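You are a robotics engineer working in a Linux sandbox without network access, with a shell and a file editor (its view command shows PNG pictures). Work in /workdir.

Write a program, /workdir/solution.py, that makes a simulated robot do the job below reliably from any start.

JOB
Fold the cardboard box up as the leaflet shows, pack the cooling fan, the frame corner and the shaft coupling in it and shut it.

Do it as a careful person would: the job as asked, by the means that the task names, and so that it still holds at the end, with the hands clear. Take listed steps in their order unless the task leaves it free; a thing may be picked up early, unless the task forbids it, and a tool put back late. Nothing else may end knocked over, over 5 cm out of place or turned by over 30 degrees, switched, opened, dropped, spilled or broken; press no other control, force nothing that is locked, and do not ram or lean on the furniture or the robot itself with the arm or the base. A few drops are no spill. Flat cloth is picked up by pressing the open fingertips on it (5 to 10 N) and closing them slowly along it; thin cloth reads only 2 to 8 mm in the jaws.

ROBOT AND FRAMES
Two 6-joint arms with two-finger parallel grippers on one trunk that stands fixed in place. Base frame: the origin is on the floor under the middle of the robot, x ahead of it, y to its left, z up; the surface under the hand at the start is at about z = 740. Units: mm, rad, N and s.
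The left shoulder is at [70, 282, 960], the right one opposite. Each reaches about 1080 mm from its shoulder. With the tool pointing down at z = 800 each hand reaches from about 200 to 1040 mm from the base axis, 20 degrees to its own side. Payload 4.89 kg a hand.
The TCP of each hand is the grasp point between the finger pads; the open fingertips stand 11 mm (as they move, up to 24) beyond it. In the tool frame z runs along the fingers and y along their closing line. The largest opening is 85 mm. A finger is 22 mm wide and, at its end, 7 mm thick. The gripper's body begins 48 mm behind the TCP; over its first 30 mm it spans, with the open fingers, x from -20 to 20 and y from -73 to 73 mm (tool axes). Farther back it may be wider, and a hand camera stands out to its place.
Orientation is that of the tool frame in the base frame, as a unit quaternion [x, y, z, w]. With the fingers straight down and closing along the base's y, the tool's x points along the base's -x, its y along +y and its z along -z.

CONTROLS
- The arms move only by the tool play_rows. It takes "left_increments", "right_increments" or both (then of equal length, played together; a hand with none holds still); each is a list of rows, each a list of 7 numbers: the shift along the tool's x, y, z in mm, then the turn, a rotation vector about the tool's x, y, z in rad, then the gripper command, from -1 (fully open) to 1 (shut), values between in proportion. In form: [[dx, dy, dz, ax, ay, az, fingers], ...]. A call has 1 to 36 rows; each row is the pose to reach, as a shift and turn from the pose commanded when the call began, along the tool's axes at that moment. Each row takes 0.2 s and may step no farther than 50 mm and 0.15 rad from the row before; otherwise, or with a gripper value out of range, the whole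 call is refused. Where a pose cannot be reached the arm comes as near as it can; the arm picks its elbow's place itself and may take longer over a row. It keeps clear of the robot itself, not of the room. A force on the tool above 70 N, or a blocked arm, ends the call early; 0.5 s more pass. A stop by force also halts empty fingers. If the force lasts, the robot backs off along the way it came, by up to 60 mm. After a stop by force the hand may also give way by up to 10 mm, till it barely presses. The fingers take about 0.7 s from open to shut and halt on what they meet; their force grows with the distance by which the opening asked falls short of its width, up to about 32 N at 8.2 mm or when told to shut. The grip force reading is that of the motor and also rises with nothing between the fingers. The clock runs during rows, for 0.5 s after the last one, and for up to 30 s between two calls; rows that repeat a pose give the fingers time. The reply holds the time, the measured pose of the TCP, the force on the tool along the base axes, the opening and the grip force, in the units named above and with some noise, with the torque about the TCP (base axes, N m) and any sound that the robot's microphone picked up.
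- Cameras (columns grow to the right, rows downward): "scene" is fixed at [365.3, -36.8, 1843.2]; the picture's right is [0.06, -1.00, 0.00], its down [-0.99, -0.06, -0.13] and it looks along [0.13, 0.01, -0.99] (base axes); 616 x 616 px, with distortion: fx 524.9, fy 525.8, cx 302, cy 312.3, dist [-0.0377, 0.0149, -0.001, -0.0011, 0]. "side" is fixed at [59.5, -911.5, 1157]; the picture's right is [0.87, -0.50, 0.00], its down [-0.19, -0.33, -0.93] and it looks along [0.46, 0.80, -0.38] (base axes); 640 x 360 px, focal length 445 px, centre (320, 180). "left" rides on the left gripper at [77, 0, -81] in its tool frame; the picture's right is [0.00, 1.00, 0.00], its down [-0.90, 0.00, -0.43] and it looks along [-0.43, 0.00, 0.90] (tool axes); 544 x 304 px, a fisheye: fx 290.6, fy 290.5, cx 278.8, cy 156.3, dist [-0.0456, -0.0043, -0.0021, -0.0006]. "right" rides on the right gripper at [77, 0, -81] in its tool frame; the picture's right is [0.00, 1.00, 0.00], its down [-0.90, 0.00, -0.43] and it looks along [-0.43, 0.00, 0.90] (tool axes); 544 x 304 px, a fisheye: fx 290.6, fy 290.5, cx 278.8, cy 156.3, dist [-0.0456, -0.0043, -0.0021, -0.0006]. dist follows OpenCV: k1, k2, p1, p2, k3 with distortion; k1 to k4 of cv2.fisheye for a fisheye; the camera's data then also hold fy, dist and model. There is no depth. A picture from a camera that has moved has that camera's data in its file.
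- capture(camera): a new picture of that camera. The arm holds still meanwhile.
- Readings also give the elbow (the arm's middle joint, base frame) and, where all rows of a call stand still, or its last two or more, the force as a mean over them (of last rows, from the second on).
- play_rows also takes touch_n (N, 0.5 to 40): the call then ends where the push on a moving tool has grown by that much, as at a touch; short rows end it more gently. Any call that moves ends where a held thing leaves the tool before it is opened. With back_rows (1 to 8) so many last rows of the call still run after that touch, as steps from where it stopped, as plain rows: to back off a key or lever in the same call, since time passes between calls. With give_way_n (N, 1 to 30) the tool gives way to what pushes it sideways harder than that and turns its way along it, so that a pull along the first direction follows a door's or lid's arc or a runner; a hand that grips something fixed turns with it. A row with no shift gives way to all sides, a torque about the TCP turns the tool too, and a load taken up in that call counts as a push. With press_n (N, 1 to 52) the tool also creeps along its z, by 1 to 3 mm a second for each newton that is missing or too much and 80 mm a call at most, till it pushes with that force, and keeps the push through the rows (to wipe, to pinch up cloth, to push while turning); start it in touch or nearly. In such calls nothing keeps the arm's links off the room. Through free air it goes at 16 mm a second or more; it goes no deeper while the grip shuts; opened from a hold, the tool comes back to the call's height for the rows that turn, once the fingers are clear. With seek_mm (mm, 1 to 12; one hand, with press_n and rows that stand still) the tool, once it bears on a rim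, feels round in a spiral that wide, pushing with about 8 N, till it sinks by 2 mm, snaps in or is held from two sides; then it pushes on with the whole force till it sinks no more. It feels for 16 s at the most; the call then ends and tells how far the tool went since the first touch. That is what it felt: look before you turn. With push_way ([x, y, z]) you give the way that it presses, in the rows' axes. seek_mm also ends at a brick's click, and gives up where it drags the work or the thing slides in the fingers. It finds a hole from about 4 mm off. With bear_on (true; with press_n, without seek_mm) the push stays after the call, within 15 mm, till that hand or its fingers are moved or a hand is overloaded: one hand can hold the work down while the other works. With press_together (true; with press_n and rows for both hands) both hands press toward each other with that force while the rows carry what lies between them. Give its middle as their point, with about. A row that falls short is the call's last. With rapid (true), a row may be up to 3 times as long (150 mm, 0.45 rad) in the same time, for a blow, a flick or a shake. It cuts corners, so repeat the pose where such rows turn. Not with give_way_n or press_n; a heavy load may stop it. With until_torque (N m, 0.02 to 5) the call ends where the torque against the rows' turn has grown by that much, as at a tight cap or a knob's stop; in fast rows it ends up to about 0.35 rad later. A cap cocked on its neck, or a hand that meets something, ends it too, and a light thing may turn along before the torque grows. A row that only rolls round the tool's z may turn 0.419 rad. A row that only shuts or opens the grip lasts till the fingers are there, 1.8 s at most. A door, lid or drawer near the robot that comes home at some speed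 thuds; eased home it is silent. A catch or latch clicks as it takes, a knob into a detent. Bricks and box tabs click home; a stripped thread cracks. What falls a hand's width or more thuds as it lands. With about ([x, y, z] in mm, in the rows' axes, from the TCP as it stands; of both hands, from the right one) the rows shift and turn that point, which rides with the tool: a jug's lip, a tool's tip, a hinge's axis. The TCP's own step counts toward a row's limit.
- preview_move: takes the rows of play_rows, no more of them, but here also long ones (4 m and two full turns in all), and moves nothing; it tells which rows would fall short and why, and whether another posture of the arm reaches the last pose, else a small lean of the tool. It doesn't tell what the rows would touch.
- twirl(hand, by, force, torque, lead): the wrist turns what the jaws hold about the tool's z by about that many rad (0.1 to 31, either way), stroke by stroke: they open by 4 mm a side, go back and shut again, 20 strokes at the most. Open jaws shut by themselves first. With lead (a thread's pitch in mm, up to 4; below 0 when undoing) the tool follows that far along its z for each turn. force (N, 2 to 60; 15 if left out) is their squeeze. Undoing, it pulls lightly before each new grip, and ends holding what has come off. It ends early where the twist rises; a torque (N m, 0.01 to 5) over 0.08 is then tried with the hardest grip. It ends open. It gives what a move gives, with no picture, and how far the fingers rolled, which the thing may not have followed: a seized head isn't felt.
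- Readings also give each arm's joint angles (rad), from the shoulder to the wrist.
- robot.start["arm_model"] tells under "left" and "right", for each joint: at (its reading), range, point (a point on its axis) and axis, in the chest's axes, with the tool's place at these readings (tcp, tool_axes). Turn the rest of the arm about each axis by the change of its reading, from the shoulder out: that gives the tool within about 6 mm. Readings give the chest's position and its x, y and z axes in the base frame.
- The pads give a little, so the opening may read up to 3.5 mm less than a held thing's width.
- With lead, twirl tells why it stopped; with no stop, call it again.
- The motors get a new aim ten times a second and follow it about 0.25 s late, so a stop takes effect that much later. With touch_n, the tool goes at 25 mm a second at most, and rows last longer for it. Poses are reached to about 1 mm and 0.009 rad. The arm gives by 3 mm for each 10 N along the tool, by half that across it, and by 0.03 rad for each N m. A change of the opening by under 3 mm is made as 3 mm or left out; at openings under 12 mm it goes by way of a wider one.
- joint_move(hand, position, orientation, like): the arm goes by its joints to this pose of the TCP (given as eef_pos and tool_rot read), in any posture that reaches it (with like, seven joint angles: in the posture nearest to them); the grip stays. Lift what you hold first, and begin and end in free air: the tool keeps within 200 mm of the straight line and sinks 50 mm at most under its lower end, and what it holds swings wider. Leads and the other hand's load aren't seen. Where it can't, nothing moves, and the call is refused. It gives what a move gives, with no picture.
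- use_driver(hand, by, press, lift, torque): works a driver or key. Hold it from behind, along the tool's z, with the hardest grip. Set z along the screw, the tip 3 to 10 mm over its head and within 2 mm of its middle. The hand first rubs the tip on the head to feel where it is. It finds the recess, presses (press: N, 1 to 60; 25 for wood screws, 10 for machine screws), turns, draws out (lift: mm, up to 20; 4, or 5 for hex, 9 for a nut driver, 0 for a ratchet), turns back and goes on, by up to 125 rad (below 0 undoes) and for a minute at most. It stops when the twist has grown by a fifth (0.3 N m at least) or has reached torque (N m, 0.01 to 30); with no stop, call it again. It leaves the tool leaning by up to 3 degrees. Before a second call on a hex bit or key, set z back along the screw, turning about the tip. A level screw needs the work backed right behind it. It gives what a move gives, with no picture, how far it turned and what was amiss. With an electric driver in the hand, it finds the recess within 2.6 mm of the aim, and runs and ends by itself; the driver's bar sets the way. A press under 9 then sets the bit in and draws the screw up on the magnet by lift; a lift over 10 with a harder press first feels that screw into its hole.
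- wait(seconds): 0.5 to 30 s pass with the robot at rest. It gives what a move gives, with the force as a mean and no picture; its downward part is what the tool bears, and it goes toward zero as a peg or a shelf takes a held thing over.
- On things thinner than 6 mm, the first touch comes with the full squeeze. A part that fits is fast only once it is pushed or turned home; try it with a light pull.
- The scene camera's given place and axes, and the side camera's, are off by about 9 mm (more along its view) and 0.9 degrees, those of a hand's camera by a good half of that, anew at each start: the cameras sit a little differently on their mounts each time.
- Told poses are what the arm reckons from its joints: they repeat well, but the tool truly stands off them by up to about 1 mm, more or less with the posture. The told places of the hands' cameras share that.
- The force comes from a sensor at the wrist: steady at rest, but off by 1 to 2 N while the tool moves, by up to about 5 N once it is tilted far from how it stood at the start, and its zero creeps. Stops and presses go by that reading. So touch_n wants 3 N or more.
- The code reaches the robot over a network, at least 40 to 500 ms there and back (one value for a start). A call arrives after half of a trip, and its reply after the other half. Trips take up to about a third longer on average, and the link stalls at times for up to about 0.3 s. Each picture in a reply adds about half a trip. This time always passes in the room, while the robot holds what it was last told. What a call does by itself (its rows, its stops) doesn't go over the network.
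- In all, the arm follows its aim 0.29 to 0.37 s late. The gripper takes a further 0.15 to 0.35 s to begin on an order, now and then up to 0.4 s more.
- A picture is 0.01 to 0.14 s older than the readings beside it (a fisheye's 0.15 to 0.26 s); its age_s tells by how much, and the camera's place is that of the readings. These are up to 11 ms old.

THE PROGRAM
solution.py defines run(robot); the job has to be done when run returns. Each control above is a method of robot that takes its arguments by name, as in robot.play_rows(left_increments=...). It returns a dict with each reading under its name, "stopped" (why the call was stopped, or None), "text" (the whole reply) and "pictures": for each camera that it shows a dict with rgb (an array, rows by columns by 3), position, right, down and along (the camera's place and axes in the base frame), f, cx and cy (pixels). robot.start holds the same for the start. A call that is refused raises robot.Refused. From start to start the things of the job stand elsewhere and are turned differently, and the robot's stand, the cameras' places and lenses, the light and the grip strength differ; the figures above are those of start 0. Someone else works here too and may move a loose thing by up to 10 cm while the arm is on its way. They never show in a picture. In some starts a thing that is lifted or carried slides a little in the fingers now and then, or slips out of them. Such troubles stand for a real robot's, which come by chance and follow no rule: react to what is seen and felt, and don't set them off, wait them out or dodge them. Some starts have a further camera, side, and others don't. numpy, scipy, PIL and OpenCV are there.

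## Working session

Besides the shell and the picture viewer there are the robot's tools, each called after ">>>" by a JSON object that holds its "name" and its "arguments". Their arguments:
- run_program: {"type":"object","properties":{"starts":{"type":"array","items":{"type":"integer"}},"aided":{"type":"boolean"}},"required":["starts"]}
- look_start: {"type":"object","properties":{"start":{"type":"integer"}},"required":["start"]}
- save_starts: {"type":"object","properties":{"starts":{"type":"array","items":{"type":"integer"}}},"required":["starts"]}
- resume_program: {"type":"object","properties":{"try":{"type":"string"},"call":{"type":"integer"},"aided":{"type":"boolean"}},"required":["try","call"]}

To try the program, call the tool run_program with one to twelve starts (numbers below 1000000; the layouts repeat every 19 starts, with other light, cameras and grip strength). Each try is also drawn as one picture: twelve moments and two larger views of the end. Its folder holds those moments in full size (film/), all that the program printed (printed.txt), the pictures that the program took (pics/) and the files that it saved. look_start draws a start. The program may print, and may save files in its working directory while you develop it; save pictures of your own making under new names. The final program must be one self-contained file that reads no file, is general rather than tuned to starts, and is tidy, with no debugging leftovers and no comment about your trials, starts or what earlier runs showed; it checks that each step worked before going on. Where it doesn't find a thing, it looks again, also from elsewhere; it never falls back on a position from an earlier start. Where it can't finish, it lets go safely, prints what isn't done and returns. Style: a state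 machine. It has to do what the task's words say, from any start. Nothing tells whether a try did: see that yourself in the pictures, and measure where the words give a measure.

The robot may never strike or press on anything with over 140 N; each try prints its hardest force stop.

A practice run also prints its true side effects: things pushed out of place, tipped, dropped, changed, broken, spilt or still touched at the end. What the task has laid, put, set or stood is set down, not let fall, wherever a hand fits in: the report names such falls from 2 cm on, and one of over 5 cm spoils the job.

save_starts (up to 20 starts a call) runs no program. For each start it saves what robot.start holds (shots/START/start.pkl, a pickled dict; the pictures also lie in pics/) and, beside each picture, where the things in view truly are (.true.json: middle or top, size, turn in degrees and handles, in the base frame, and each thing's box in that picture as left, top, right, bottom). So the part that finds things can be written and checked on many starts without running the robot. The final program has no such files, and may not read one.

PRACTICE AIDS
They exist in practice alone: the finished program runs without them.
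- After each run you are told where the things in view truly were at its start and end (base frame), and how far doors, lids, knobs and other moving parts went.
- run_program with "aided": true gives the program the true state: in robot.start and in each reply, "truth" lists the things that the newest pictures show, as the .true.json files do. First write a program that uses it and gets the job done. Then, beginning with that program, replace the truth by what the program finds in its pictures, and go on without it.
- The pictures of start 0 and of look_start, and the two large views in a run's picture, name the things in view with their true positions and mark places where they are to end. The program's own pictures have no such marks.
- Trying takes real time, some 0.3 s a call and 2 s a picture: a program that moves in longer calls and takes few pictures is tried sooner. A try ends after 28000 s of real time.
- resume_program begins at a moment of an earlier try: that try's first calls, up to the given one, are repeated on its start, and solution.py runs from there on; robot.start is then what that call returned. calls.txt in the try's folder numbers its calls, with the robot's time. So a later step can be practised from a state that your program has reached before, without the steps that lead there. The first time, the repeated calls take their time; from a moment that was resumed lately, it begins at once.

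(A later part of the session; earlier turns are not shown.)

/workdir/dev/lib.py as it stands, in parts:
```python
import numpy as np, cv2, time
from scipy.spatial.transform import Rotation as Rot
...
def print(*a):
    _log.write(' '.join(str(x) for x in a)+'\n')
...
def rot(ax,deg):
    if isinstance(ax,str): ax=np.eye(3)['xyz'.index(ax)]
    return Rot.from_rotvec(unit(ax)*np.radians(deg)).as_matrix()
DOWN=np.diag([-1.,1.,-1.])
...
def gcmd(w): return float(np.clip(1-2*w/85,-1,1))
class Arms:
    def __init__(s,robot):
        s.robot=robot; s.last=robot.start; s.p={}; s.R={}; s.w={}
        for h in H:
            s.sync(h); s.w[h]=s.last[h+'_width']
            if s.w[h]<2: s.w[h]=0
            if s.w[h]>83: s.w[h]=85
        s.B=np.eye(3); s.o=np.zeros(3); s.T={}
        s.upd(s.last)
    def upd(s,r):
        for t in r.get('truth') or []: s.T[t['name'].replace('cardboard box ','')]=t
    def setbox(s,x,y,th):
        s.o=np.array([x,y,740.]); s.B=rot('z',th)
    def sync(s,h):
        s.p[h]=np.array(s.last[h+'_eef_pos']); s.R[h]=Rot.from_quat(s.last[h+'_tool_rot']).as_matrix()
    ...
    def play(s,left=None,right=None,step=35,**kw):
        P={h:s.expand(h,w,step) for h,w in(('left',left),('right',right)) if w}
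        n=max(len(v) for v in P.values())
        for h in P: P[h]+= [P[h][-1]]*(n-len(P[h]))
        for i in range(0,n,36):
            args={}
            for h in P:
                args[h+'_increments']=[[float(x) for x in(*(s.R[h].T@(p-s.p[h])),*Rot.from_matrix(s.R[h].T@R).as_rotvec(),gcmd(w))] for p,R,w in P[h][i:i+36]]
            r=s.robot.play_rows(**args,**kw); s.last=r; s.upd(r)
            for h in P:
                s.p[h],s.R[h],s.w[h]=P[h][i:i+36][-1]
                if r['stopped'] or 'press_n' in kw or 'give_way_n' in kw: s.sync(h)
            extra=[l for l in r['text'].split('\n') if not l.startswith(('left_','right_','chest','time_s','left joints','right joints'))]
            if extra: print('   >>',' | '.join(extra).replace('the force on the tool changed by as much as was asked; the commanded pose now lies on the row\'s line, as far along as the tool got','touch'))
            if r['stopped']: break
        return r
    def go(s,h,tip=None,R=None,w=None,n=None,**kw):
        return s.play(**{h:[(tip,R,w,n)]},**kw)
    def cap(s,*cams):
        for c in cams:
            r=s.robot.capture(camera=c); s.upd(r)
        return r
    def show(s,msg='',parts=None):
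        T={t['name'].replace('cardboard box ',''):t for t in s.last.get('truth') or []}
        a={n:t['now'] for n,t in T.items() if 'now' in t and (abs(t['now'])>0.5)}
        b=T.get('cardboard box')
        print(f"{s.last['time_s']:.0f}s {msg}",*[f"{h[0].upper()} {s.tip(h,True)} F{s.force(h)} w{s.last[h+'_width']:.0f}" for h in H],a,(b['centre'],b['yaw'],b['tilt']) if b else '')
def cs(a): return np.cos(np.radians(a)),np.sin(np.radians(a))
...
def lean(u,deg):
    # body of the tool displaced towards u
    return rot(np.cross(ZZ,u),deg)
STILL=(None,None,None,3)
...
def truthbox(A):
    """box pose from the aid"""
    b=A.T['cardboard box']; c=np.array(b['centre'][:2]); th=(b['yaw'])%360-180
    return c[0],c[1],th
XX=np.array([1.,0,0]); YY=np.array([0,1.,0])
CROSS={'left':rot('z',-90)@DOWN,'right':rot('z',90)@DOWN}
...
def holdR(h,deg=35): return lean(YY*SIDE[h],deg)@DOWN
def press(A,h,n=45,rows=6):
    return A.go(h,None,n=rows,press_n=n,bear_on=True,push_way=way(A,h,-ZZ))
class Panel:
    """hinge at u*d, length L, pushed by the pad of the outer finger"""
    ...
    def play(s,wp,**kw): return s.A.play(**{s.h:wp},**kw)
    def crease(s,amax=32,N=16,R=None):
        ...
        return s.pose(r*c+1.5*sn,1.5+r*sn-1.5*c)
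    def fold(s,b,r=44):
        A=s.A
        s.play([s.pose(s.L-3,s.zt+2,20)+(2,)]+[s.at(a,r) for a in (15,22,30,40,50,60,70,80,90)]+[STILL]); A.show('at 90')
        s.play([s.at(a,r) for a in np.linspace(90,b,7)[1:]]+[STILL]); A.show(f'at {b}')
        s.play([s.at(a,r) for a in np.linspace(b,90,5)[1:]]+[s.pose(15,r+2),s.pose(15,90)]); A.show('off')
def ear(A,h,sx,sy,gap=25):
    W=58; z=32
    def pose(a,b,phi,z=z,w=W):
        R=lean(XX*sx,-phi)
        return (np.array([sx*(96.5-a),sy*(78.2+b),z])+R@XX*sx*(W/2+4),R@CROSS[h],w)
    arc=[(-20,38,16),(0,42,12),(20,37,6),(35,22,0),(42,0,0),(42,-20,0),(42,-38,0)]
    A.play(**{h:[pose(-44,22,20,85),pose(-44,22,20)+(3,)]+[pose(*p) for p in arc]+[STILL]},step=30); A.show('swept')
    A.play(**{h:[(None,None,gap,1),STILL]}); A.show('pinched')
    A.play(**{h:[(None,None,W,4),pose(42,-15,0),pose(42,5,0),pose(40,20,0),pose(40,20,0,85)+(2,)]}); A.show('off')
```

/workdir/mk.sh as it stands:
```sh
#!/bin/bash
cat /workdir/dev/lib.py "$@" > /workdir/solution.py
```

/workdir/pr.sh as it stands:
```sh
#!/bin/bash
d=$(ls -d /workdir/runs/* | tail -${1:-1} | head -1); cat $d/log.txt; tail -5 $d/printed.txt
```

```bash
cd /workdir; ./pr.sh 2; ./pr.sh 1
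```

```text
5s pressed L [ -0.4 330.2 230. ] F[ 0.4 -0.2  0.8] w30 R [-0.5  0.4  2.5] F[-3.6 -0.8 14.4] w86 {} ([412.0, -149.0, 741.0], -172.0, 0)
7s dragged L [ 10.8 327.9 230. ] F[ 0.4 -0.4  1. ] w30 R [ 3.4 -0.6 -0.3] F[ 5.2 -0.1 11.5] w88 {} ([367.0, -150.0, 741.0], -173.0, 0)
   >> stopped in row 3 (right hand): the held thing left the tool; the commanded pose is now the measured one
14s held L [-143.3   20.4  111.5] F[ 0.8 -0.2  0.2] w30 R [  0.5 -50.2   3.8] F[-2.8  2.7 44.8] w0 {} ([366.0, -150.0, 741.0], -173.0, 0)
   >> left hand out of reach, approached as far as the arm can: row 2 (row 2: the arm would meet the robot's body; short by 4.0 mm and 0.0 rad)
19s pre L [-121.4   20.2   24.4] F[ 0.5  0.3 -0.4] w30 R [  0.6 -50.2   3.8] F[-2.8  2.5 44.9] w0 {} ([366.0, -150.0, 741.0], -173.0, 0)
21s lifted edge 45.0 L [-114.3   20.4   50.2] F[ 0.2 -0.4  0.4] w30 R [  0.6 -50.2   3.8] F[-2.7  2.7 44.3] w0 {} ([366.0, -150.0, 741.0], -173.0, 0)
   >> left hand out of reach, approached as far as the arm can: row 3 (row 3: the arm would meet the robot's body; short by 9.0 mm and 0.07 rad)
23s back L [-146.    20.3   28.8] F[ 0.9 -0.   0. ] w30 R [  0.6 -50.2   3.8] F[-2.3  2.4 44.6] w0 {} ([366.0, -150.0, 741.0], -173.0, 0)
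26s at 90 L [-81.5  20.2  52.6] F[-0.4  0.2  1.1] w30 R [  0.6 -50.2   3.8] F[-2.8  2.2 44.6] w0 {} ([366.0, -150.0, 741.0], -173.0, 0)
29s at 165 L [-39.9  19.9  18.1] F[-1.  -0.6  1.3] w30 R [  0.7 -50.3   3.8] F[-2.4  2.2 44.6] w0 {} ([366.0, -150.0, 741.0], -173.0, 0)
32s off L [-91.2  20.2  97. ] F[-0.3 -0.4  1.1] w30 R [  0.7 -50.4   3.8] F[-2.4  2.1 44.6] w0 {} ([366.0, -150.0, 741.0], -173.0, 0)
38s held L [-0.5 49.6  4.3] F[-3.1  6.  46.5] w0 R [143.  -18.6  89.2] F[ 0.2 -0.2  0.5] w30 {} ([366.0, -150.0, 741.0], -173.0, 0)
   >> stopped in row 3 (right hand): touch
43s pre L [-0.6 49.5  4.3] F[-3.4  6.3 46.7] w0 R [135.2 -20.    2.7] F[10.8  1.   1.6] w32 {} ([366.0, -150.0, 741.0], -173.0, 0)
45s lifted edge 58.8 L [-0.8 49.5  4.4] F[-3.5  5.7 46.6] w0 R [127.6 -20.2  29.3] F[11.3 -0.4  1.9] w32 {'left side': 29.1} ([365.0, -150.0, 741.0], -173.0, 0)
47s back L [-0.7 49.4  4.3] F[-3.5  5.3 46.3] w0 R [141.8 -19.9   6.6] F[-0.5 -0.1  3.4] w30 {'left side': 8.7} ([365.0, -150.0, 741.0], -173.0, 0)
51s at 90 L [-0.7 49.4  4.3] F[-3.3  5.3 46.5] w0 R [ 79.5 -20.2  45.1] F[ 3.1  1.7 -0.4] w30 {'left side': 93.7} ([365.0, -150.0, 741.0], -173.0, 0)
54s at 165 L [-0.7 49.3  4.3] F[-3.6  5.3 46.5] w0 R [ 39.7 -20.2  21.5] F[ 9.5 -1.7 14.9] w32 {'left side': 154.0, 'left front ear': -51.4, 'left back ear': -51.3} ([365.0, -151.0, 741.0], -173.0, 0)
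56s off L [-0.7 49.3  4.3] F[-3.5  5.2 46.4] w0 R [ 93.  -19.9  88.5] F[0.3 0.2 0.4] w30 {'left side': 81.0, 'left front ear': -30.6, 'left back ear': -30.6} ([365.0, -151.0, 741.0], -173.0, 0)
   >> stops so far: 1, the hardest at 70 N | stopped in row 15 (left hand): the force on the tool passed its limit at 70 N (the readings are from after the stop); the commanded pose is now the measured one
60s swept L [ 0.4 50.1  6.7] F[-1.4 -0.9  6.7] w9 R [ 84.6 -76.2  32.7] F[ 0.4 -0.2  0.3] w59 {'left back ear': 4.1, 'front wall': 0.8, 'left side': 80.9, 'left front ear': -30.3, 'right front ear': 1.1} ([364.0, -149.0, 741.0], -174.0, 0)
   >> stops so far: 1, the hardest at 70 N
62s pinched L [ 0.6 50.9  5.3] F[-2.2  2.1  4.7] w0 R [ 84.9 -77.3  33.2] F[ 0.9 -0.2  0.1] w25 {'left back ear': 4.1, 'front wall': 0.8, 'left side': 90.2, 'left front ear': -30.0, 'right front ear': 1.1} ([365.0, -149.0, 741.0], -174.0, 0)
   >> stops so far: 1, the hardest at 70 N
65s off L [ 0.6 50.9  5.3] F[-1.8  2.1  4.8] w0 R [ 90.  -99.4  85.7] F[ 0.   0.3 -0.1] w58 {'front wall': 0.8, 'left back ear': 4.1, 'left side': 80.8, 'left front ear': -30.0, 'right front ear': 1.1} ([365.0, -149.0, 741.0], -174.0, 0)
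   >> stops so far: 1, the hardest at 70 N
70s swept L [ 0.8 51.   5.2] F[-1.8  1.9  4.9] w0 R [-87.6 -41.8  33.2] F[0.3 0.7 0.8] w58 {'front wall': 0.8, 'left side': 80.8, 'left front ear': -30.0, 'right front ear': 1.1} ([365.0, -149.0, 741.0], -174.0, 0)
   >> stops so far: 1, the hardest at 70 N
72s pinched L [ 0.8 51.   5.2] F[-1.8  1.9  4.5] w0 R [-87.5 -42.   32.7] F[ 0.2 -0.1 -0.1] w25 {'front wall': 0.8, 'left side': 80.8, 'left front ear': -30.0, 'right front ear': 1.1, 'left back ear': 4.1} ([365.0, -149.0, 741.0], -174.0, 0)
   >> stops so far: 1, the hardest at 70 N
75s off L [ 0.8 51.   5.2] F[-1.6  2.2  4.9] w0 R [ -89.1 -100.5   86.2] F[0.2 0.3 0.3] w58 {'front wall': 0.8, 'left side': 80.8, 'left front ear': -30.0, 'right front ear': 1.1} ([365.0, -149.0, 741.0], -174.0, 0)
   >> stops so far: 1, the hardest at 70 N
   >> stops so far: 1, the hardest at 70 N
82s held L [-100.6  111.4  100.1] F[0.8 0.1 0.6] w58 R [  0.6 -46.5   3.8] F[-5.5  2.4 46.2] w0 {'left back ear': 4.1, 'left side': 80.7, 'right front ear': 1.1, 'front wall': 0.7} ([365.0, -149.0, 741.0], -174.0, 0)
   >> left hand out of reach, approached as far as the arm can: row 6 (row 6: the arm would meet the robot's body; short by 8.0 mm and 0.0 rad) | stops so far: 1, the hardest at 70 N
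84s swept L [-172.2  102.    50.9] F[-0.8 -0.1  2.9] w58 R [  0.8 -46.6   3.8] F[-5.7  2.8 46.7] w0 {'right front ear': 1.1, 'left back ear': 4.1, 'left side': 80.7, 'front wall': 0.7} ([365.0, -149.0, 741.0], -174.0, 0)
   >> stops so far: 1, the hardest at 70 N
85s pinched L [-172.5  102.    50.9] F[-1.1  0.2  2.1] w26 R [  0.8 -46.6   3.8] F[-5.3  2.4 45.7] w0 {'right front ear': 1.1, 'left back ear': 4.1, 'left side': 80.7, 'front wall': 0.7} ([365.0, -149.0, 741.0], -174.0, 0)
   >> left hand out of reach, approached as far as the arm can: row 4 (row 4: the arm would meet the robot's body; short by 4.0 mm and 0.0 rad) | stops so far: 1, the hardest at 70 N
88s off L [-170.1  102.2   55.3] F[-1.2 -0.1  2. ] w58 R [  0.9 -46.6   3.8] F[-5.2  2.3 46.1] w0 {'right front ear': 1.1, 'left back ear': 4.1, 'left side': 80.7, 'front wall': 0.7} ([365.0, -149.0, 741.0], -174.0, 0)
   >> stops so far: 2, the hardest at 70 N | stopped in row 9 (left hand): the force on the tool passed its limit at 70 N (the readings are from after the stop); the commanded pose is now the measured one
90s swept L [ 22.1 102.1   0.6] F[-0.6  2.1  4.4] w60 R [  1.5 -47.    4.7] F[-3.7 -0.6  7.2] w0 {'wall top': 1.1, 'left front ear': -29.1, 'left back ear': 4.1, 'left side': 80.5, 'right front ear': 1.1} ([366.0, -149.0, 741.0], -174.0, 0)
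   >> stops so far: 2, the hardest at 70 N
92s pinched L [ 22.7 101.2   3.4] F[ 1.4  0.4 12.7] w26 R [  1.7 -47.    4.9] F[-2.3 -0.4  6.2] w0 {'wall top': 1.1, 'left front ear': -29.0, 'left back ear': 4.1, 'left side': 80.5, 'right front ear': 1.1} ([366.0, -149.0, 741.0], -174.0, 0)
   >> stops so far: 2, the hardest at 70 N
96s off L [88.3 97.9 83.6] F[-0.5 -1.   1.1] w58 R [  3.1 -47.6   4.8] F[ 1.8 -0.4  6.7] w0 {'left front ear': -14.7, 'left back ear': 3.9, 'left side': 71.8, 'wall top': 1.1, 'right back ear': 0.8} ([373.0, -149.0, 742.0], -178.0, 0)
   >> stops so far: 2, the hardest at 70 N
100s end L [ -1.9 200.3 148.6] F[ 0.1 -0.   1.1] w30 R [  2.9 -47.5   4.8] F[ 0.6 -0.2  7. ] w0 {'left back ear': 3.9, 'left side': 72.4, 'right back ear': 0.8, 'wall top': 1.1} ([373.0, -149.0, 742.0], -178.0, 0)
6s pressed L [ -0.9 330.  230. ] F[ 0.1  0.  -0.3] w30 R [0.3 0.6 2.3] F[-3.4 -1.5 14.7] w86 {} ([472.0, -186.0, 741.0], 174.0, 0)
7s dragged L [ 45.8 332.3 229.9] F[ 0.   0.4 -0.2] w30 R [2.9 0.3 1.8] F[ 4.8  1.1 11.5] w86 {} ([466.0, -188.0, 741.0], 175.0, 0)
16s held L [-144.4   20.6  112.6] F[-0.3 -0.   0.2] w30 R [ -2.8 -50.8   3.8] F[-9.   1.9 45.2] w0 {} ([464.0, -188.0, 741.0], 175.0, 0)
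   >> stopped in row 5 (left hand): touch
23s pre L [-132.7   19.8    3. ] F[-13.    1.2   3.3] w32 R [ -1.5 -51.1   4. ] F[-4.9  1.4 43.6] w0 {} ([466.0, -189.0, 741.0], 175.0, 0)
25s lifted edge 56.3 L [-125.    20.1   29. ] F[-9.8  0.   0.5] w32 R [ -0.8 -51.1   3.6] F[-3.5  1.3 43.4] w0 {'right side': 28.3} ([467.0, -189.0, 741.0], 175.0, 0)
28s back L [-141.    19.8    8.1] F[ 0.3 -0.2  1. ] w30 R [ -0.7 -51.1   3.6] F[-3.5  1.1 43.8] w0 {'right side': 8.5} ([467.0, -189.0, 741.0], 175.0, 0)
31s at 90 L [-80.2  20.   46.3] F[-3.4  0.2 -0.4] w31 R [ -0.6 -51.1   3.6] F[-3.3  1.3 43.5] w0 {'right side': 89.2} ([467.0, -189.0, 741.0], 175.0, 0)
35s at 165 L [-35.5  19.9  18.6] F[-4.5  1.4  8.9] w31 R [ -0.5 -51.2   3.5] F[-3.   1.7 46.7] w0 {'right side': 158.3, 'right front ear': -68.7, 'right back ear': -68.6} ([467.0, -189.0, 741.0], 175.0, 0)
38s off L [-92.7  19.9  89.3] F[-0.1  0.5  0. ] w30 R [ -0.4 -51.2   3.6] F[-3.3  1.6 47. ] w0 {'right side': 82.9, 'right back ear': -32.4, 'right front ear': -32.4} ([467.0, -189.0, 741.0], 175.0, 0)
46s held L [ 4.9 50.2  4.1] F[-7.1  3.5 43.8] w0 R [143.8 -18.6  86.6] F[-0.7 -0.1  0.2] w30 {'right side': 82.9, 'right front ear': -32.4, 'right back ear': -32.4} ([467.0, -189.0, 741.0], 175.0, 0)
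   >> stopped in row 3 (right hand): touch
52s pre L [ 5.1 50.1  4. ] F[-7.4  3.3 46.6] w0 R [137.1 -19.9   2.2] F[13.7  0.6  0.7] w32 {'right side': 82.9, 'right front ear': -32.4, 'right back ear': -32.4} ([467.0, -189.0, 741.0], 175.0, 0)
54s lifted edge 60.8 L [ 5.  50.1  4. ] F[-7.3  3.3 46.5] w0 R [129.7 -20.2  29.4] F[12.7  0.6  3.1] w32 {'left side': 29.4, 'right side': 82.9, 'right front ear': -32.4, 'right back ear': -32.4} ([467.0, -189.0, 741.0], 174.0, 0)
57s back L [ 5.2 50.   4. ] F[-6.4  3.4 46. ] w0 R [141.1 -20.4   6.7] F[-0.2 -1.   4.6] w30 {'left side': 9.2, 'right side': 82.9, 'right front ear': -32.4} ([467.0, -189.0, 741.0], 174.0, 0)
61s at 90 L [ 5.2 49.9  4. ] F[-7.5  3.8 46.6] w0 R [ 79.1 -20.3  44.9] F[ 3.3 -0.5 -1.1] w30 {'left side': 97.4, 'right side': 82.9, 'right front ear': -32.4, 'right back ear': -32.4} ([467.0, -189.0, 741.0], 174.0, 0)
64s at 165 L [ 5.3 49.9  4. ] F[-7.3  3.1 46.6] w0 R [ 39.4 -20.1  20.3] F[ 9.5 -0.3 12.7] w32 {'left side': 156.1, 'left front ear': -58.7, 'left back ear': -58.7, 'right side': 82.8, 'right front ear': -32.4, 'right back ear': -32.4} ([467.0, -189.0, 741.0], 174.0, 0)
67s off L [ 5.5 49.7  4.2] F[-6.7  3.2 46.3] w0 R [ 93.1 -20.2  88.4] F[-0.3 -0.2 -0.2] w30 {'left side': 81.5, 'right side': 82.8, 'left front ear': -32.7, 'right front ear': -32.4, 'left back ear': -32.7, 'right back ear': -32.4} ([467.0, -189.0, 741.0], 174.0, 0)
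73s swept L [ 1.8 50.9  4.3] F[-5.   4.7 42.9] w0 R [ 83.7 -40.8  30. ] F[-0.6 -0.4  0.3] w58 {'left side': 81.4, 'front wall': 0.9, 'left back ear': 4.3, 'right side': 82.9, 'left front ear': -32.4, 'right front ear': -32.5} ([467.0, -189.0, 741.0], 174.0, 0)
75s pinched L [ 1.9 50.8  4.3] F[-4.7  4.2 43.2] w0 R [ 83.9 -40.3  30.2] F[ 0.6 -0.3 -0.5] w25 {'left side': 91.7, 'front wall': 0.9, 'left back ear': 4.3, 'left front ear': -32.4, 'right side': 82.9, 'right front ear': -32.5} ([467.0, -189.0, 741.0], 174.0, 0)
79s off L [ 2.  50.7  4.3] F[-4.3  4.1 43.5] w0 R [ 86.5 -99.1  83.3] F[-0.1  0.4  0.3] w58 {'front wall': 0.9, 'left back ear': 4.3, 'left side': 81.4, 'right side': 82.9, 'left front ear': -32.3, 'right front ear': -32.5} ([467.0, -189.0, 741.0], 174.0, 0)
   >> stops so far: 1, the hardest at 70 N | stopped in row 19 (left hand): the force on the tool passed its limit at 70 N (the readings are from after the stop); the commanded pose is now the measured one
84s swept L [ 3.7 52.1  5.6] F[ 2.  -0.5  4.5] w0 R [-92.3 -82.   33.8] F[-0.6 -0.3  0.5] w60 {'right side': 88.7, 'left side': 81.6, 'right front ear': -32.0, 'left front ear': -26.6} ([466.0, -183.0, 741.0], 169.0, 0)
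   >> stops so far: 1, the hardest at 70 N
87s pinched L [ 3.8 51.8  5.7] F[1.3 1.2 4.9] w0 R [-93.4 -83.1  34.7] F[-0.7  0.  -0.3] w25 {'right back ear': 5.7, 'right side': 91.3, 'left side': 81.0, 'right front ear': -32.0, 'left front ear': -26.6} ([466.0, -183.0, 741.0], 169.0, 0)
   >> stops so far: 1, the hardest at 70 N
90s off L [ 3.8 51.7  5.8] F[1.7 1.3 4.5] w0 R [-91.3 -99.   86. ] F[-0.6  0.1  0.3] w58 {'right back ear': 4.4, 'right side': 83.1, 'left side': 81.0, 'left front ear': -26.6, 'right front ear': -32.0} ([466.0, -183.0, 741.0], 169.0, 0)
   >> stops so far: 1, the hardest at 70 N
   >> stops so far: 1, the hardest at 70 N
98s held L [-98.1 110.6  99.7] F[0.3 0.  0.5] w58 R [ -1.3 -46.3   3.7] F[-8.4  2.3 46.1] w0 {'right front ear': -32.0, 'left back ear': 4.1, 'right back ear': 4.4, 'left side': 81.0, 'right side': 83.1, 'left lid wing': 0.6} ([466.0, -183.0, 741.0], 169.0, 0)
   >> stops so far: 1, the hardest at 70 N
103s swept L [-85.2  41.   32.9] F[-1.9  1.   1.6] w59 R [  0.7 -48.5   3.5] F[-4.  -5.4 44.5] w0 {'right side': 137.0, 'right front ear': -9.4, 'right back ear': -6.7, 'left back ear': 4.1, 'left side': 80.9, 'wall top': 0.8, 'left lid wing': 0.6} ([468.0, -186.0, 741.0], 169.0, 0)
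   >> stops so far: 1, the hardest at 70 N
105s pinched L [-85.2  41.1  32.3] F[-1.9  0.2  0.4] w25 R [  0.7 -48.5   3.5] F[-4.  -5.4 44.3] w0 {'right side': 132.0, 'right front ear': -9.4, 'right back ear': -3.6, 'left back ear': 4.1, 'left side': 80.9, 'wall top': 0.8, 'left lid wing': 0.6} ([468.0, -186.0, 741.0], 169.0, 0)
   >> stops so far: 1, the hardest at 70 N
109s off L [-86.8  98.9  84.3] F[ 0.1 -0.3 -0.1] w58 R [  0.8 -48.4   3.5] F[-3.7 -4.6 44.5] w0 {'right front ear': -7.0, 'left back ear': 4.1, 'right side': 83.2, 'left side': 80.9, 'right back ear': -3.6, 'wall top': 0.8, 'left lid wing': 0.6} ([468.0, -185.0, 741.0], 169.0, 0)
   >> stops so far: 1, the hardest at 70 N
115s swept L [90.7 40.3 32.1] F[0.2 0.  0.1] w58 R [  0.5 -48.6   3.5] F[-3.9 -5.2 45. ] w0 {'back wall': 0.8, 'left side': 81.2, 'left front ear': 4.2, 'left back ear': 3.5, 'right back ear': -3.6, 'front wall': 0.8, 'right side': 83.1, 'lid': -0.9, 'left lid wing': 0.6} ([468.0, -186.0, 741.0], 169.0, 0)
   >> stops so far: 1, the hardest at 70 N
117s pinched L [91.3 41.1 32.2] F[0.6 0.1 0.4] w25 R [  0.5 -48.6   3.5] F[-4.  -5.2 44.5] w0 {'back wall': 0.8, 'left side': 89.4, 'left front ear': 4.2, 'left back ear': 3.5, 'right back ear': -3.6, 'front wall': 0.7, 'right side': 83.1, 'lid': -0.9, 'left lid wing': 0.6} ([468.0, -186.0, 741.0], 169.0, 0)
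   >> stops so far: 1, the hardest at 70 N
120s off L [92.  99.  84.9] F[0.1 0.1 0. ] w58 R [  0.6 -48.5   3.5] F[-3.7 -4.7 44.5] w0 {'back wall': 0.8, 'left front ear': 4.2, 'left back ear': 3.5, 'left side': 81.2, 'right back ear': -3.6, 'right side': 83.1, 'front wall': 0.7, 'lid': -0.9, 'left lid wing': 0.6} ([468.0, -186.0, 741.0], 169.0, 0)
   >> stops so far: 1, the hardest at 70 N
124s end L [  3.  200.9 149.9] F[ 0.5 -0.1  0.1] w30 R [  0.7 -48.3   3.5] F[-3.5 -4.6 44.7] w0 {'back wall': 0.8, 'left back ear': 3.5, 'left side': 81.2, 'right back ear': -3.6, 'right side': 83.1, 'lid': -0.9, 'front wall': 0.7, 'left lid wing': 0.6, 'right front ear': -7.0} ([468.0, -185.0, 741.0], 169.0, 0)
```

```bash
cd /workdir; python3 - <<'E'
s=open('dev/lib.py').read()
# resume after "held thing left"
old=s[s.index("        for i in range(0,n,36):"):s.index("    def go(s,h")]
new='''        i=0
        while i<n:
            args={}
            for h in P:
                args[h+'_increments']=[[float(x) for x in(*(s.R[h].T@(p-s.p[h])),*Rot.from_matrix(s.R[h].T@R).as_rotvec(),gcmd(w))] for p,R,w in P[h][i:i+36]]
            r=s.robot.play_rows(**args,**kw); s.last=r; s.upd(r); s.calls+=1
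            m=re.search(r'stopped in row (\\d+)',r['text']); k=int(m.group(1)) if m else min(36,n-i)
            for h in P:
                s.p[h],s.R[h],s.w[h]=P[h][i+k-1]
                if r['stopped'] or 'press_n' in kw or 'give_way_n' in kw or 'out of reach' in r['text']: s.sync(h)
            extra=[l for l in r['text'].split('\\n') if not l.startswith(('left_','right_','chest','time_s','left joints','right joints','stops so far'))]
            if extra: print('   >>',' | '.join(extra).replace('the force on the tool changed by as much as was asked; the commanded pose now lies on the row\\'s line, as far along as the tool got','touch'))
            if r['stopped'] and 'held thing left' in r['text']: i+=max(k-1,1); continue
            if r['stopped']: break
            i+=36
        return r
'''
s=s.replace(old,new).replace('import numpy as np, cv2, time','import numpy as np, cv2, time, re').replace("s.B=np.eye(3); s.o","s.calls=0; s.B=np.eye(3); s.o")
s=s.replace("r=s.robot.capture(camera=c); s.upd(r)","r=s.robot.capture(camera=c); s.upd(r); s.calls+=1")
s=s.replace('''print(f"{s.last['time_s']:.0f}s {msg}"''','''print(f"#{s.calls} {s.last['time_s']:.0f}s {msg}"''')
s=s.replace("a={n:t['now'] for n,t in T.items() if 'now' in t and (abs(t['now'])>0.5)}","""a={n:t['now'] for n,t in T.items() if 'now' in t and abs(t['now']-s.seen.get(n,0))>0.7}; s.seen.update(a)""").replace("s.calls=0;","s.calls=0; s.seen={};")
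s=s.replace("for a in np.linspace(90,b,7)[1:]]+[STILL])","for a in np.linspace(90,b,7)[1:]]+[(None,None,None,dwell)])").replace("def fold(s,b,r=44):","def fold(s,b,r=44,dwell=10):")
i=s.index('def ear(')
s=s[:i]+'''def ear(A,h,sx,sy,top=158,dwell=5):
    r=45; z=41
    def pose(e,w,z=z):
        c,sn=cs(e)
        return (np.array([sx*(96.5-r*sn),sy*(78.2+r*c),z]),rot('z',sx*sy*(e-90))@DOWN,w)
    A.play(**{h:[pose(-22,45,90),pose(-22,45)+(3,),pose(-22,0)+(1,),STILL]},step=40); A.show('gripped')
    A.play(**{h:[pose(e,0) for e in np.linspace(-22,top,26)[1:]]+[(None,None,None,dwell)]}); A.show('turned')
    A.play(**{h:[pose(e,0) for e in np.linspace(top,90,11)[1:]]+[pose(90,25)+(1,),STILL,pose(90,25,90)+(2,)]}); A.show('off')
'''
open('dev/lib.py','w').write(s)
E
cat > dev/e2.py <<'E'
def run(robot):
    A=Arms(robot); A.setbox(472.5,-186.2,-6.5)
    near=Panel(A,'left','right side',-XX,96.5,55.5,YY*20,CROSS['left'])
    far=Panel(A,'right','left side',XX,96.5,55.5,-YY*20,CROSS['right'])
    A.play(right=[([0,-60,200],DOWN,0),([0,-50,30],holdR('right'),0),([0,-50,10],None,0,2)],left=[([-100,150,200],CROSS['left'],30),near.pose(62,110,8)],step=45)
    press(A,'right'); A.show('held')
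    near.crease(); near.fold(165)
    A.setbox(*truthbox(A))
    A.play(left=[([-60,80,100],holdR('left',15)@rot('z',45),0),([0,50,90],holdR('left'),0),([0,50,10],None,0,3)],right=[([0,-50,40],None,0),([60,-80,100],holdR('right',20),30),far.pose(62,100,8)],step=40)
    press(A,'left'); A.show('held')
    far.crease(); far.fold(165)
    A.go('left',[0,50,8]); press(A,'left',20)
    A.cap('scene'); A.setbox(*truthbox(A)); A.show('sides done')
    ear(A,'right',1,-1); ear(A,'right',-1,-1)
    A.cap('side')
    A.play(right=[([-30,-80,100],holdR('right',15),0),([0,-45,90],holdR('right'),0),([0,-45,10],None,0,3)],left=[([0,50,40],None,0),([30,100,100],holdR('left',20),45),([100,110,100],CROSS['left'],45)],step=40)
    press(A,'right',20); A.setbox(*truthbox(A)); A.show('held')
    ear(A,'left',1,1); ear(A,'left',-1,1)
    A.play(left=[([0,200,100],DOWN,30)])
    A.cap('scene','side','left'); A.show('end')
E
./mk.sh dev/e2.py
```

```text
(no output)
```

>>> {"name": "run_program", "arguments": {"starts": [5], "aided": true}}

```text
start 5: the program ran to its end; ended at 143 s after 42 calls; force stops 0; side effects: spares is still touched; picture: runs/012_start5/film.png
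truly, at the start (base frame, mm): cardboard box middle [472.0, -186.0, 741.0], turned 174.0 degrees; cooling fan middle [669.0, 101.0, 758.0], turned -134.0 degrees; cardboard box inside top [472.0, -188.0, 743.0], turned 174.0 degrees; frame corner middle [613.0, 166.0, 762.0], turned -148.0 degrees; shaft coupling middle [558.0, 231.0, 763.0], turned -140.0 degrees; cardboard box left back ear middle [584.0, -307.0, 741.0], turned to 0.0 degrees (shut 90.0, open 0.0); cardboard box leaflet middle [812.0, -261.0, 873.0], turned -103.0 degrees; cardboard box left side middle [596.0, -200.0, 741.0], turned to 0.0 degrees (shut 90.0, open 0.0); cardboard box left lid wing middle [561.0, -414.0, 741.0], turned to 0.0 degrees (shut 90.0, open 0.0); cardboard box back wall middle [460.0, -294.0, 741.0], turned to -0.0 degrees (shut 90.0, open 0.0); spares board middle [613.0, 166.0, 744.0], turned -140.0 degrees; cardboard box lid middle [449.0, -398.0, 741.0], turned to 0.0 degrees (shut 90.0, open 0.0); cardboard box left front ear middle [608.0, -93.0, 741.0], turned to -0.0 degrees (shut 90.0, open 0.0); cardboard box lid flap middle [437.0, -497.0, 741.0], turned to 0.0 degrees (shut 90.0, open 0.0); cardboard box front wall middle [485.0, -77.0, 741.0], turned to -0.0 degrees (shut 90.0, open 0.0); cardboard box right back ear middle [337.0, -279.0, 741.0], turned to 0.0 degrees (shut 90.0, open 0.0)
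truly, at the end (base frame, mm): cardboard box middle [470.0, -186.0, 741.0], turned 174.0 degrees; cooling fan middle [669.0, 101.0, 758.0], turned -134.0 degrees; cardboard box inside top [470.0, -188.0, 743.0], turned 174.0 degrees; frame corner middle [613.0, 166.0, 762.0], turned -148.0 degrees; shaft coupling middle [558.0, 231.0, 763.0], turned -140.0 degrees; cardboard box back wall middle [459.0, -295.0, 741.0], turned to 0.1 degrees (shut 90.0, open 0.0); cardboard box left back ear middle [531.0, -273.0, 771.0], turned to 85.6 degrees (shut 90.0, open 0.0); cardboard box right back ear middle [394.0, -259.0, 771.0], turned to 86.0 degrees (shut 90.0, open 0.0); cardboard box left side middle [568.0, -196.0, 769.0], turned to 86.2 degrees (shut 90.0, open 0.0); cardboard box right side middle [372.0, -176.0, 769.0], turned to 86.1 degrees (shut 90.0, open 0.0); cardboard box inner wall middle [487.0, -16.0, 742.0], turned to -0.0 degrees (shut 90.0, open 0.0); cardboard box wall top middle [484.0, -46.0, 742.0], turned to -0.0 degrees (shut 90.0, open 0.0); cardboard box front wall middle [481.0, -77.0, 742.0], turned to 0.1 degrees (shut 90.0, open 0.0); cardboard box lid middle [449.0, -398.0, 742.0], turned to -0.1 degrees (shut 90.0, open 0.0); cardboard box right front ear middle [410.0, -99.0, 771.0], turned to 86.7 degrees (shut 90.0, open 0.0); cardboard box left front ear middle [547.0, -112.0, 771.0], turned to 85.1 degrees (shut 90.0, open 0.0)
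truly, parts that move: cardboard box left back ear turns from 90 (shut) to 0 (open) degrees: 0 at the start, -69.2 to 156.6 on the way, 85.6 at the end; cardboard box left side turns from 90 (shut) to 0 (open) degrees: 0 at the start, 0 to 158.3 on the way, 86.2 at the end; cardboard box left lid wing turns from 90 (shut) to 0 (open) degrees: 0 at the start, 0 to 0 on the way, 0 at the end; cardboard box back wall turns from 90 (shut) to 0 (open) degrees: -0 at the start, -0 to 0.4 on the way, 0.1 at the end; cardboard box lid turns from 90 (shut) to 0 (open) degrees: 0 at the start, -0.4 to 0 on the way, -0.1 at the end; cardboard box left front ear turns from 90 (shut) to 0 (open) degrees: -0 at the start, -69.2 to 156.1 on the way, 85.1 at the end; cardboard box lid flap turns from 90 (shut) to 0 (open) degrees: 0 at the start, 0 to 0 on the way, 0 at the end; cardboard box front wall turns from 90 (shut) to 0 (open) degrees: -0 at the start, -0 to 0.3 on the way, 0.1 at the end
```

```bash
cd /workdir; ./pr.sh 1; ./mont.py -1 _ 3 640
```

```text
#2 7s held L [-144.5   20.2  112.4] F[ 0.1 -0.3  0.1] w30 R [  0.2 -49.6   3.8] F[-8.1  2.3 46.6] w0 {} ([473.0, -186.0, 741.0], 174.0, 0)
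   >> stopped in row 5 (left hand): touch
#5 14s pre L [-132.8   20.5    2.7] F[-13.2   0.9   1.6] w32 R [  1.8 -50.3   3.9] F[-3.5  1.7 44.9] w0 {} ([474.0, -186.0, 741.0], 173.0, 0)
#6 16s lifted edge 56.4 L [-125.1   20.6   28.8] F[-11.1   1.3   1.4] w32 R [  2.2 -50.3   3.9] F[-2.1  1.6 44.3] w0 {'right side': 28.5} ([475.0, -187.0, 741.0], 173.0, 0)
#7 19s back L [-141.4   19.3    8.5] F[ 0.3 -0.5  0.6] w30 R [  2.4 -50.4   3.9] F[-2.2  1.7 45.1] w0 {'right side': 8.7} ([475.0, -187.0, 741.0], 173.0, 0)
#8 23s at 90 L [-79.8  20.2  46.2] F[-3.6 -1.2 -0.5] w31 R [  2.3 -50.4   3.9] F[-1.8  1.6 44.6] w0 {'right side': 90.0} ([475.0, -187.0, 741.0], 173.0, 0)
#9 27s at 165 L [-35.8  19.9  18.9] F[-3.8 -0.6  8.3] w31 R [  2.5 -50.1   3.8] F[-1.4  1.6 44.4] w0 {'right side': 158.0, 'right front ear': -68.2, 'right back ear': -68.2} ([475.0, -187.0, 741.0], 173.0, 0)
#10 30s off L [-93.5  20.6  91. ] F[ 0.1  0.2 -0.3] w30 R [  2.5 -50.1   3.8] F[-1.8  1.4 44.9] w0 {'right side': 85.1, 'right front ear': -33.1, 'right back ear': -33.0} ([475.0, -187.0, 741.0], 173.0, 0)
#12 37s held L [ 4.7 50.1  4.5] F[-7.2  4.  44.2] w0 R [143.6 -18.4  87.8] F[-0.6 -0.4  0.5] w30 {} ([475.0, -187.0, 741.0], 173.0, 0)
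   >> stopped in row 3 (right hand): touch
#15 42s pre L [ 5.  50.   4.4] F[-8.1  4.  47.1] w0 R [134.3 -19.8   2.3] F[10.6 -0.8  2.1] w32 {} ([475.0, -187.0, 741.0], 173.0, 0)
#16 45s lifted edge 58.0 L [ 5.  49.9  4.4] F[-8.2  3.8 47.1] w0 R [127.  -20.3  29. ] F[10.6  0.6  1.7] w32 {'left side': 28.8} ([475.0, -187.0, 741.0], 173.0, 0)
#17 47s back L [ 5.1 49.9  4.4] F[-7.   3.6 46.4] w0 R [141.9 -19.9   6.8] F[-0.2 -1.4  3.6] w30 {'left side': 8.9} ([475.0, -187.0, 741.0], 173.0, 0)
#18 51s at 90 L [ 5.2 49.9  4.4] F[-7.1  3.8 46.7] w0 R [ 80.2 -20.5  44.7] F[ 3.2 -1.1 -0.4] w30 {'left side': 92.2} ([475.0, -187.0, 741.0], 173.0, 0)
#19 56s at 165 L [ 5.2 49.8  4.3] F[-6.9  3.1 46.5] w0 R [ 38.2 -20.7  18.2] F[ 5.9 -1.8  8.4] w31 {'left side': 158.3, 'left back ear': -69.2, 'left front ear': -69.2} ([475.0, -187.0, 741.0], 173.0, 0)
#20 59s off L [ 5.4 49.8  4.4] F[-6.2  3.2 46.5] w0 R [ 94.6 -19.7  88.9] F[-0.4 -0.2  0.3] w30 {'left side': 85.3, 'left front ear': -33.8, 'left back ear': -33.8} ([475.0, -187.0, 741.0], 173.0, 0)
#23 63s sides done L [ 4.9 49.9  4.4] F[ 9.1  1.3 21.6] w0 R [ 95.2 -20.   88.5] F[-0.3 -0.   0.3] w30 {} ([475.0, -187.0, 741.0], 173.0, 0)
#24 66s gripped L [ 4.3 49.8  4.4] F[ 7.9  0.4 19.8] w0 R [ 111.7 -119.7   39. ] F[-0.3  2.4  0.5] w3 {'left back ear': -22.2, 'left side': 89.1} ([474.0, -187.0, 741.0], 173.0, 0)
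#25 74s turned L [ 3.4 49.8  4.4] F[ 4.9  1.7 20.1] w0 R [ 76.9 -38.7  39.5] F[ 0.2 -5.2  0.4] w3 {'left back ear': 156.6} ([473.0, -187.0, 741.0], 173.0, 0)
#26 78s off L [ 3.3 49.9  4.4] F[ 4.6  1.8 20.1] w0 R [ 49.6 -78.4  89.1] F[-0.6 -0.3  0. ] w25 {'left back ear': 85.7, 'left side': 85.8} ([473.0, -187.0, 741.0], 173.0, 0)
#27 84s gripped L [ 3.1 49.7  4.4] F[ 4.4  1.8 20.4] w0 R [-115.7 -120.4   42.7] F[-0.7  3.   0.2] w3 {'right back ear': -21.3, 'right side': 90.9} ([473.0, -187.0, 741.0], 173.0, 0)
#28 91s turned L [ 2.9 49.3  4.5] F[ 4.2  0.1 20.4] w0 R [-81.7 -37.   42.4] F[1.1 1.9 0.5] w3 {'right back ear': 157.8, 'right side': 90.1} ([473.0, -187.0, 741.0], 173.0, 0)
#29 96s off L [ 2.9 49.3  4.5] F[ 4.7  0.5 19.8] w0 R [-52.9 -79.5  90.6] F[-0.7 -0.1  0.1] w25 {'right back ear': 86.0, 'right side': 85.6} ([473.0, -187.0, 741.0], 173.0, 0)
#32 104s held L [ 99.3 109.9  90.7] F[-0.2 -0.4  0. ] w45 R [ -0.5 -45.9   4. ] F[-3.5  1.6 18.1] w0 {} ([472.0, -187.0, 741.0], 173.0, 0)
#33 108s gripped L [110.5 119.4  31.8] F[ 4.6 -2.4 -0.1] w3 R [ -0.6 -45.8   4. ] F[-4.4  1.9 21.4] w0 {'left front ear': -21.5, 'left side': 90.4} ([472.0, -187.0, 741.0], 173.0, 0)
#34 115s turned L [76.6 39.4 31.8] F[1.9 7.8 2.2] w3 R [ -0.6 -46.6   3.9] F[-6.1 -3.9 20.7] w0 {'left front ear': 156.1} ([471.0, -188.0, 741.0], 174.0, 0)
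#35 120s off L [47.4 78.2 80.9] F[0.1 0.1 0.2] w25 R [ -0.6 -46.4   3.9] F[-5.5 -2.6 20.8] w0 {'left front ear': 85.1, 'left side': 86.3} ([470.0, -187.0, 741.0], 174.0, 0)
#36 127s gripped L [-118.   119.3   35. ] F[ 1.9 -2.2  1. ] w3 R [ -0.4 -46.3   3.9] F[-5.  -1.9 20.9] w0 {'right front ear': -20.9, 'right side': 89.3} ([471.0, -187.0, 741.0], 174.0, 0)
#37 134s turned L [-82.6  33.2  35.2] F[ 5.7 -8.5  1.8] w3 R [ -0.8 -45.    3.9] F[-4.5  2.4 21.2] w0 {'right front ear': 158.8} ([470.0, -186.0, 741.0], 174.0, 0)
#38 139s off L [-55.7  78.1  82.1] F[-0.1 -0.2  0. ] w25 R [ -0.8 -44.9   3.9] F[-4.3  2.5 20.8] w0 {'right front ear': 86.7, 'right side': 86.1} ([470.0, -186.0, 741.0], 174.0, 0)
#42 141s end L [ -4.6 199.8  92.6] F[0.7 0.2 0.3] w30 R [ -0.7 -44.9   3.9] F[-4.2  3.5 18.9] w0 {} ([470.0, -186.0, 741.0], 174.0, 0)
/workdir/runs/012_start5 5
```

View /workdir/tmp/a.png

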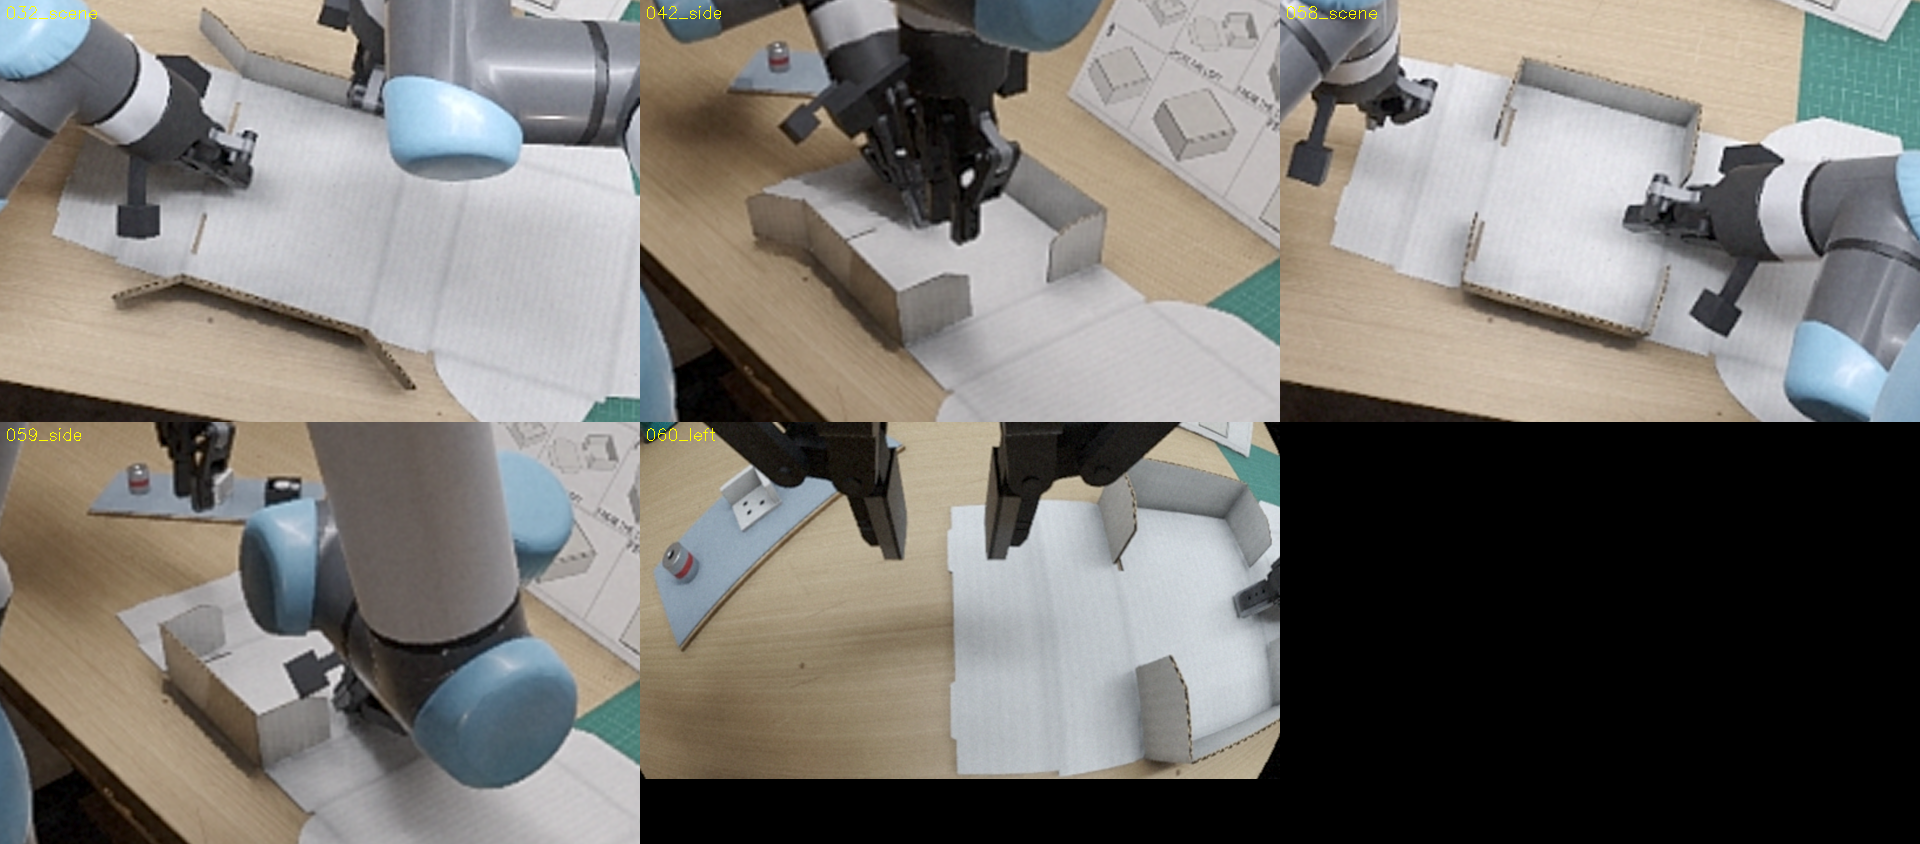

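```bash
cd /workdir; tail -6 runs/012_start5/calls.txt; cat >> dev/lib.py <<'E'
def front_up(A,h='left'):
    P=Panel(A,h,'inner wall',YY,140,58,[0,0,0],DOWN)
    P.crease(amax=42,N=13,R=64)
    def at(y,z,phi): return P.pose(y-140,z,phi)
    path=[(194,11,20),(191,22,20),(184,35,20),(170,50,20),(151,69,14),(130,85,7),(107,95,0),(82,98,0)]
    P.play([at(195.5,P.zt+2,20)+(2,)]+[at(*p) for p in path[:3]]+[STILL]); A.show('chain 1')
    P.play([at(*p) for p in path[3:]]+[STILL]); A.show('chain up')
    P.play([at(62,94,0),at(48,82,0),at(42,68,0),STILL]); A.show('chain over')
    P.play([at(48,82,0),at(62,94,0),at(82,102,0),at(105,108,0),at(120,125,0),STILL]); A.show('released')
def front_down(A,h='left'):
    def at(y,z,phi,w):
        R=lean(YY,phi); return (np.array([0,y,z])+R@YY*w/2,R@DOWN,w)
    A.play(**{h:[at(150,125,20,60),at(148,82,20,60)+(3,),at(120,85,20,60),at(92,85,20,60),at(68,78,20,60),STILL]}); A.show('peg 1')
    A.play(**{h:[at(58,72,20,60),at(52,64,20,60),STILL]}); A.show('peg 2')
    A.play(**{h:[at(50,58,14,34)+(4,),STILL]}); A.show('peg 3')
    A.play(**{h:[at(52,40,5,33)+(3,),at(52,18,0,32)+(4,),STILL]}); A.show('peg 4')
    A.cap('left','right')
    A.play(**{h:[([0,78.2,16],DOWN,18,3),STILL]}); A.show('peg 5')
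    A.play(**{h:[([0,78.2,14],DOWN,0,3),STILL]}); A.show('peg 6')
    A.play(**{h:[([0,78.2,14],DOWN,40,3),STILL]}); A.show('open')
    A.cap('left','right')
E
cat > dev/e3.py <<'E'
def run(robot):
    A=Arms(robot); A.setbox(470.3,-186,-6.3)
    press(A,'right',40); A.show('held')
    front_up(A); A.cap('left','right','side')
    front_down(A)
E
./mk.sh dev/e3.py
```

```text
37 133.8 s play_rows
38 138.6 s play_rows
39 140.6 s play_rows
40 141.0 s capture
41 141.7 s capture
42 142.3 s capture
```

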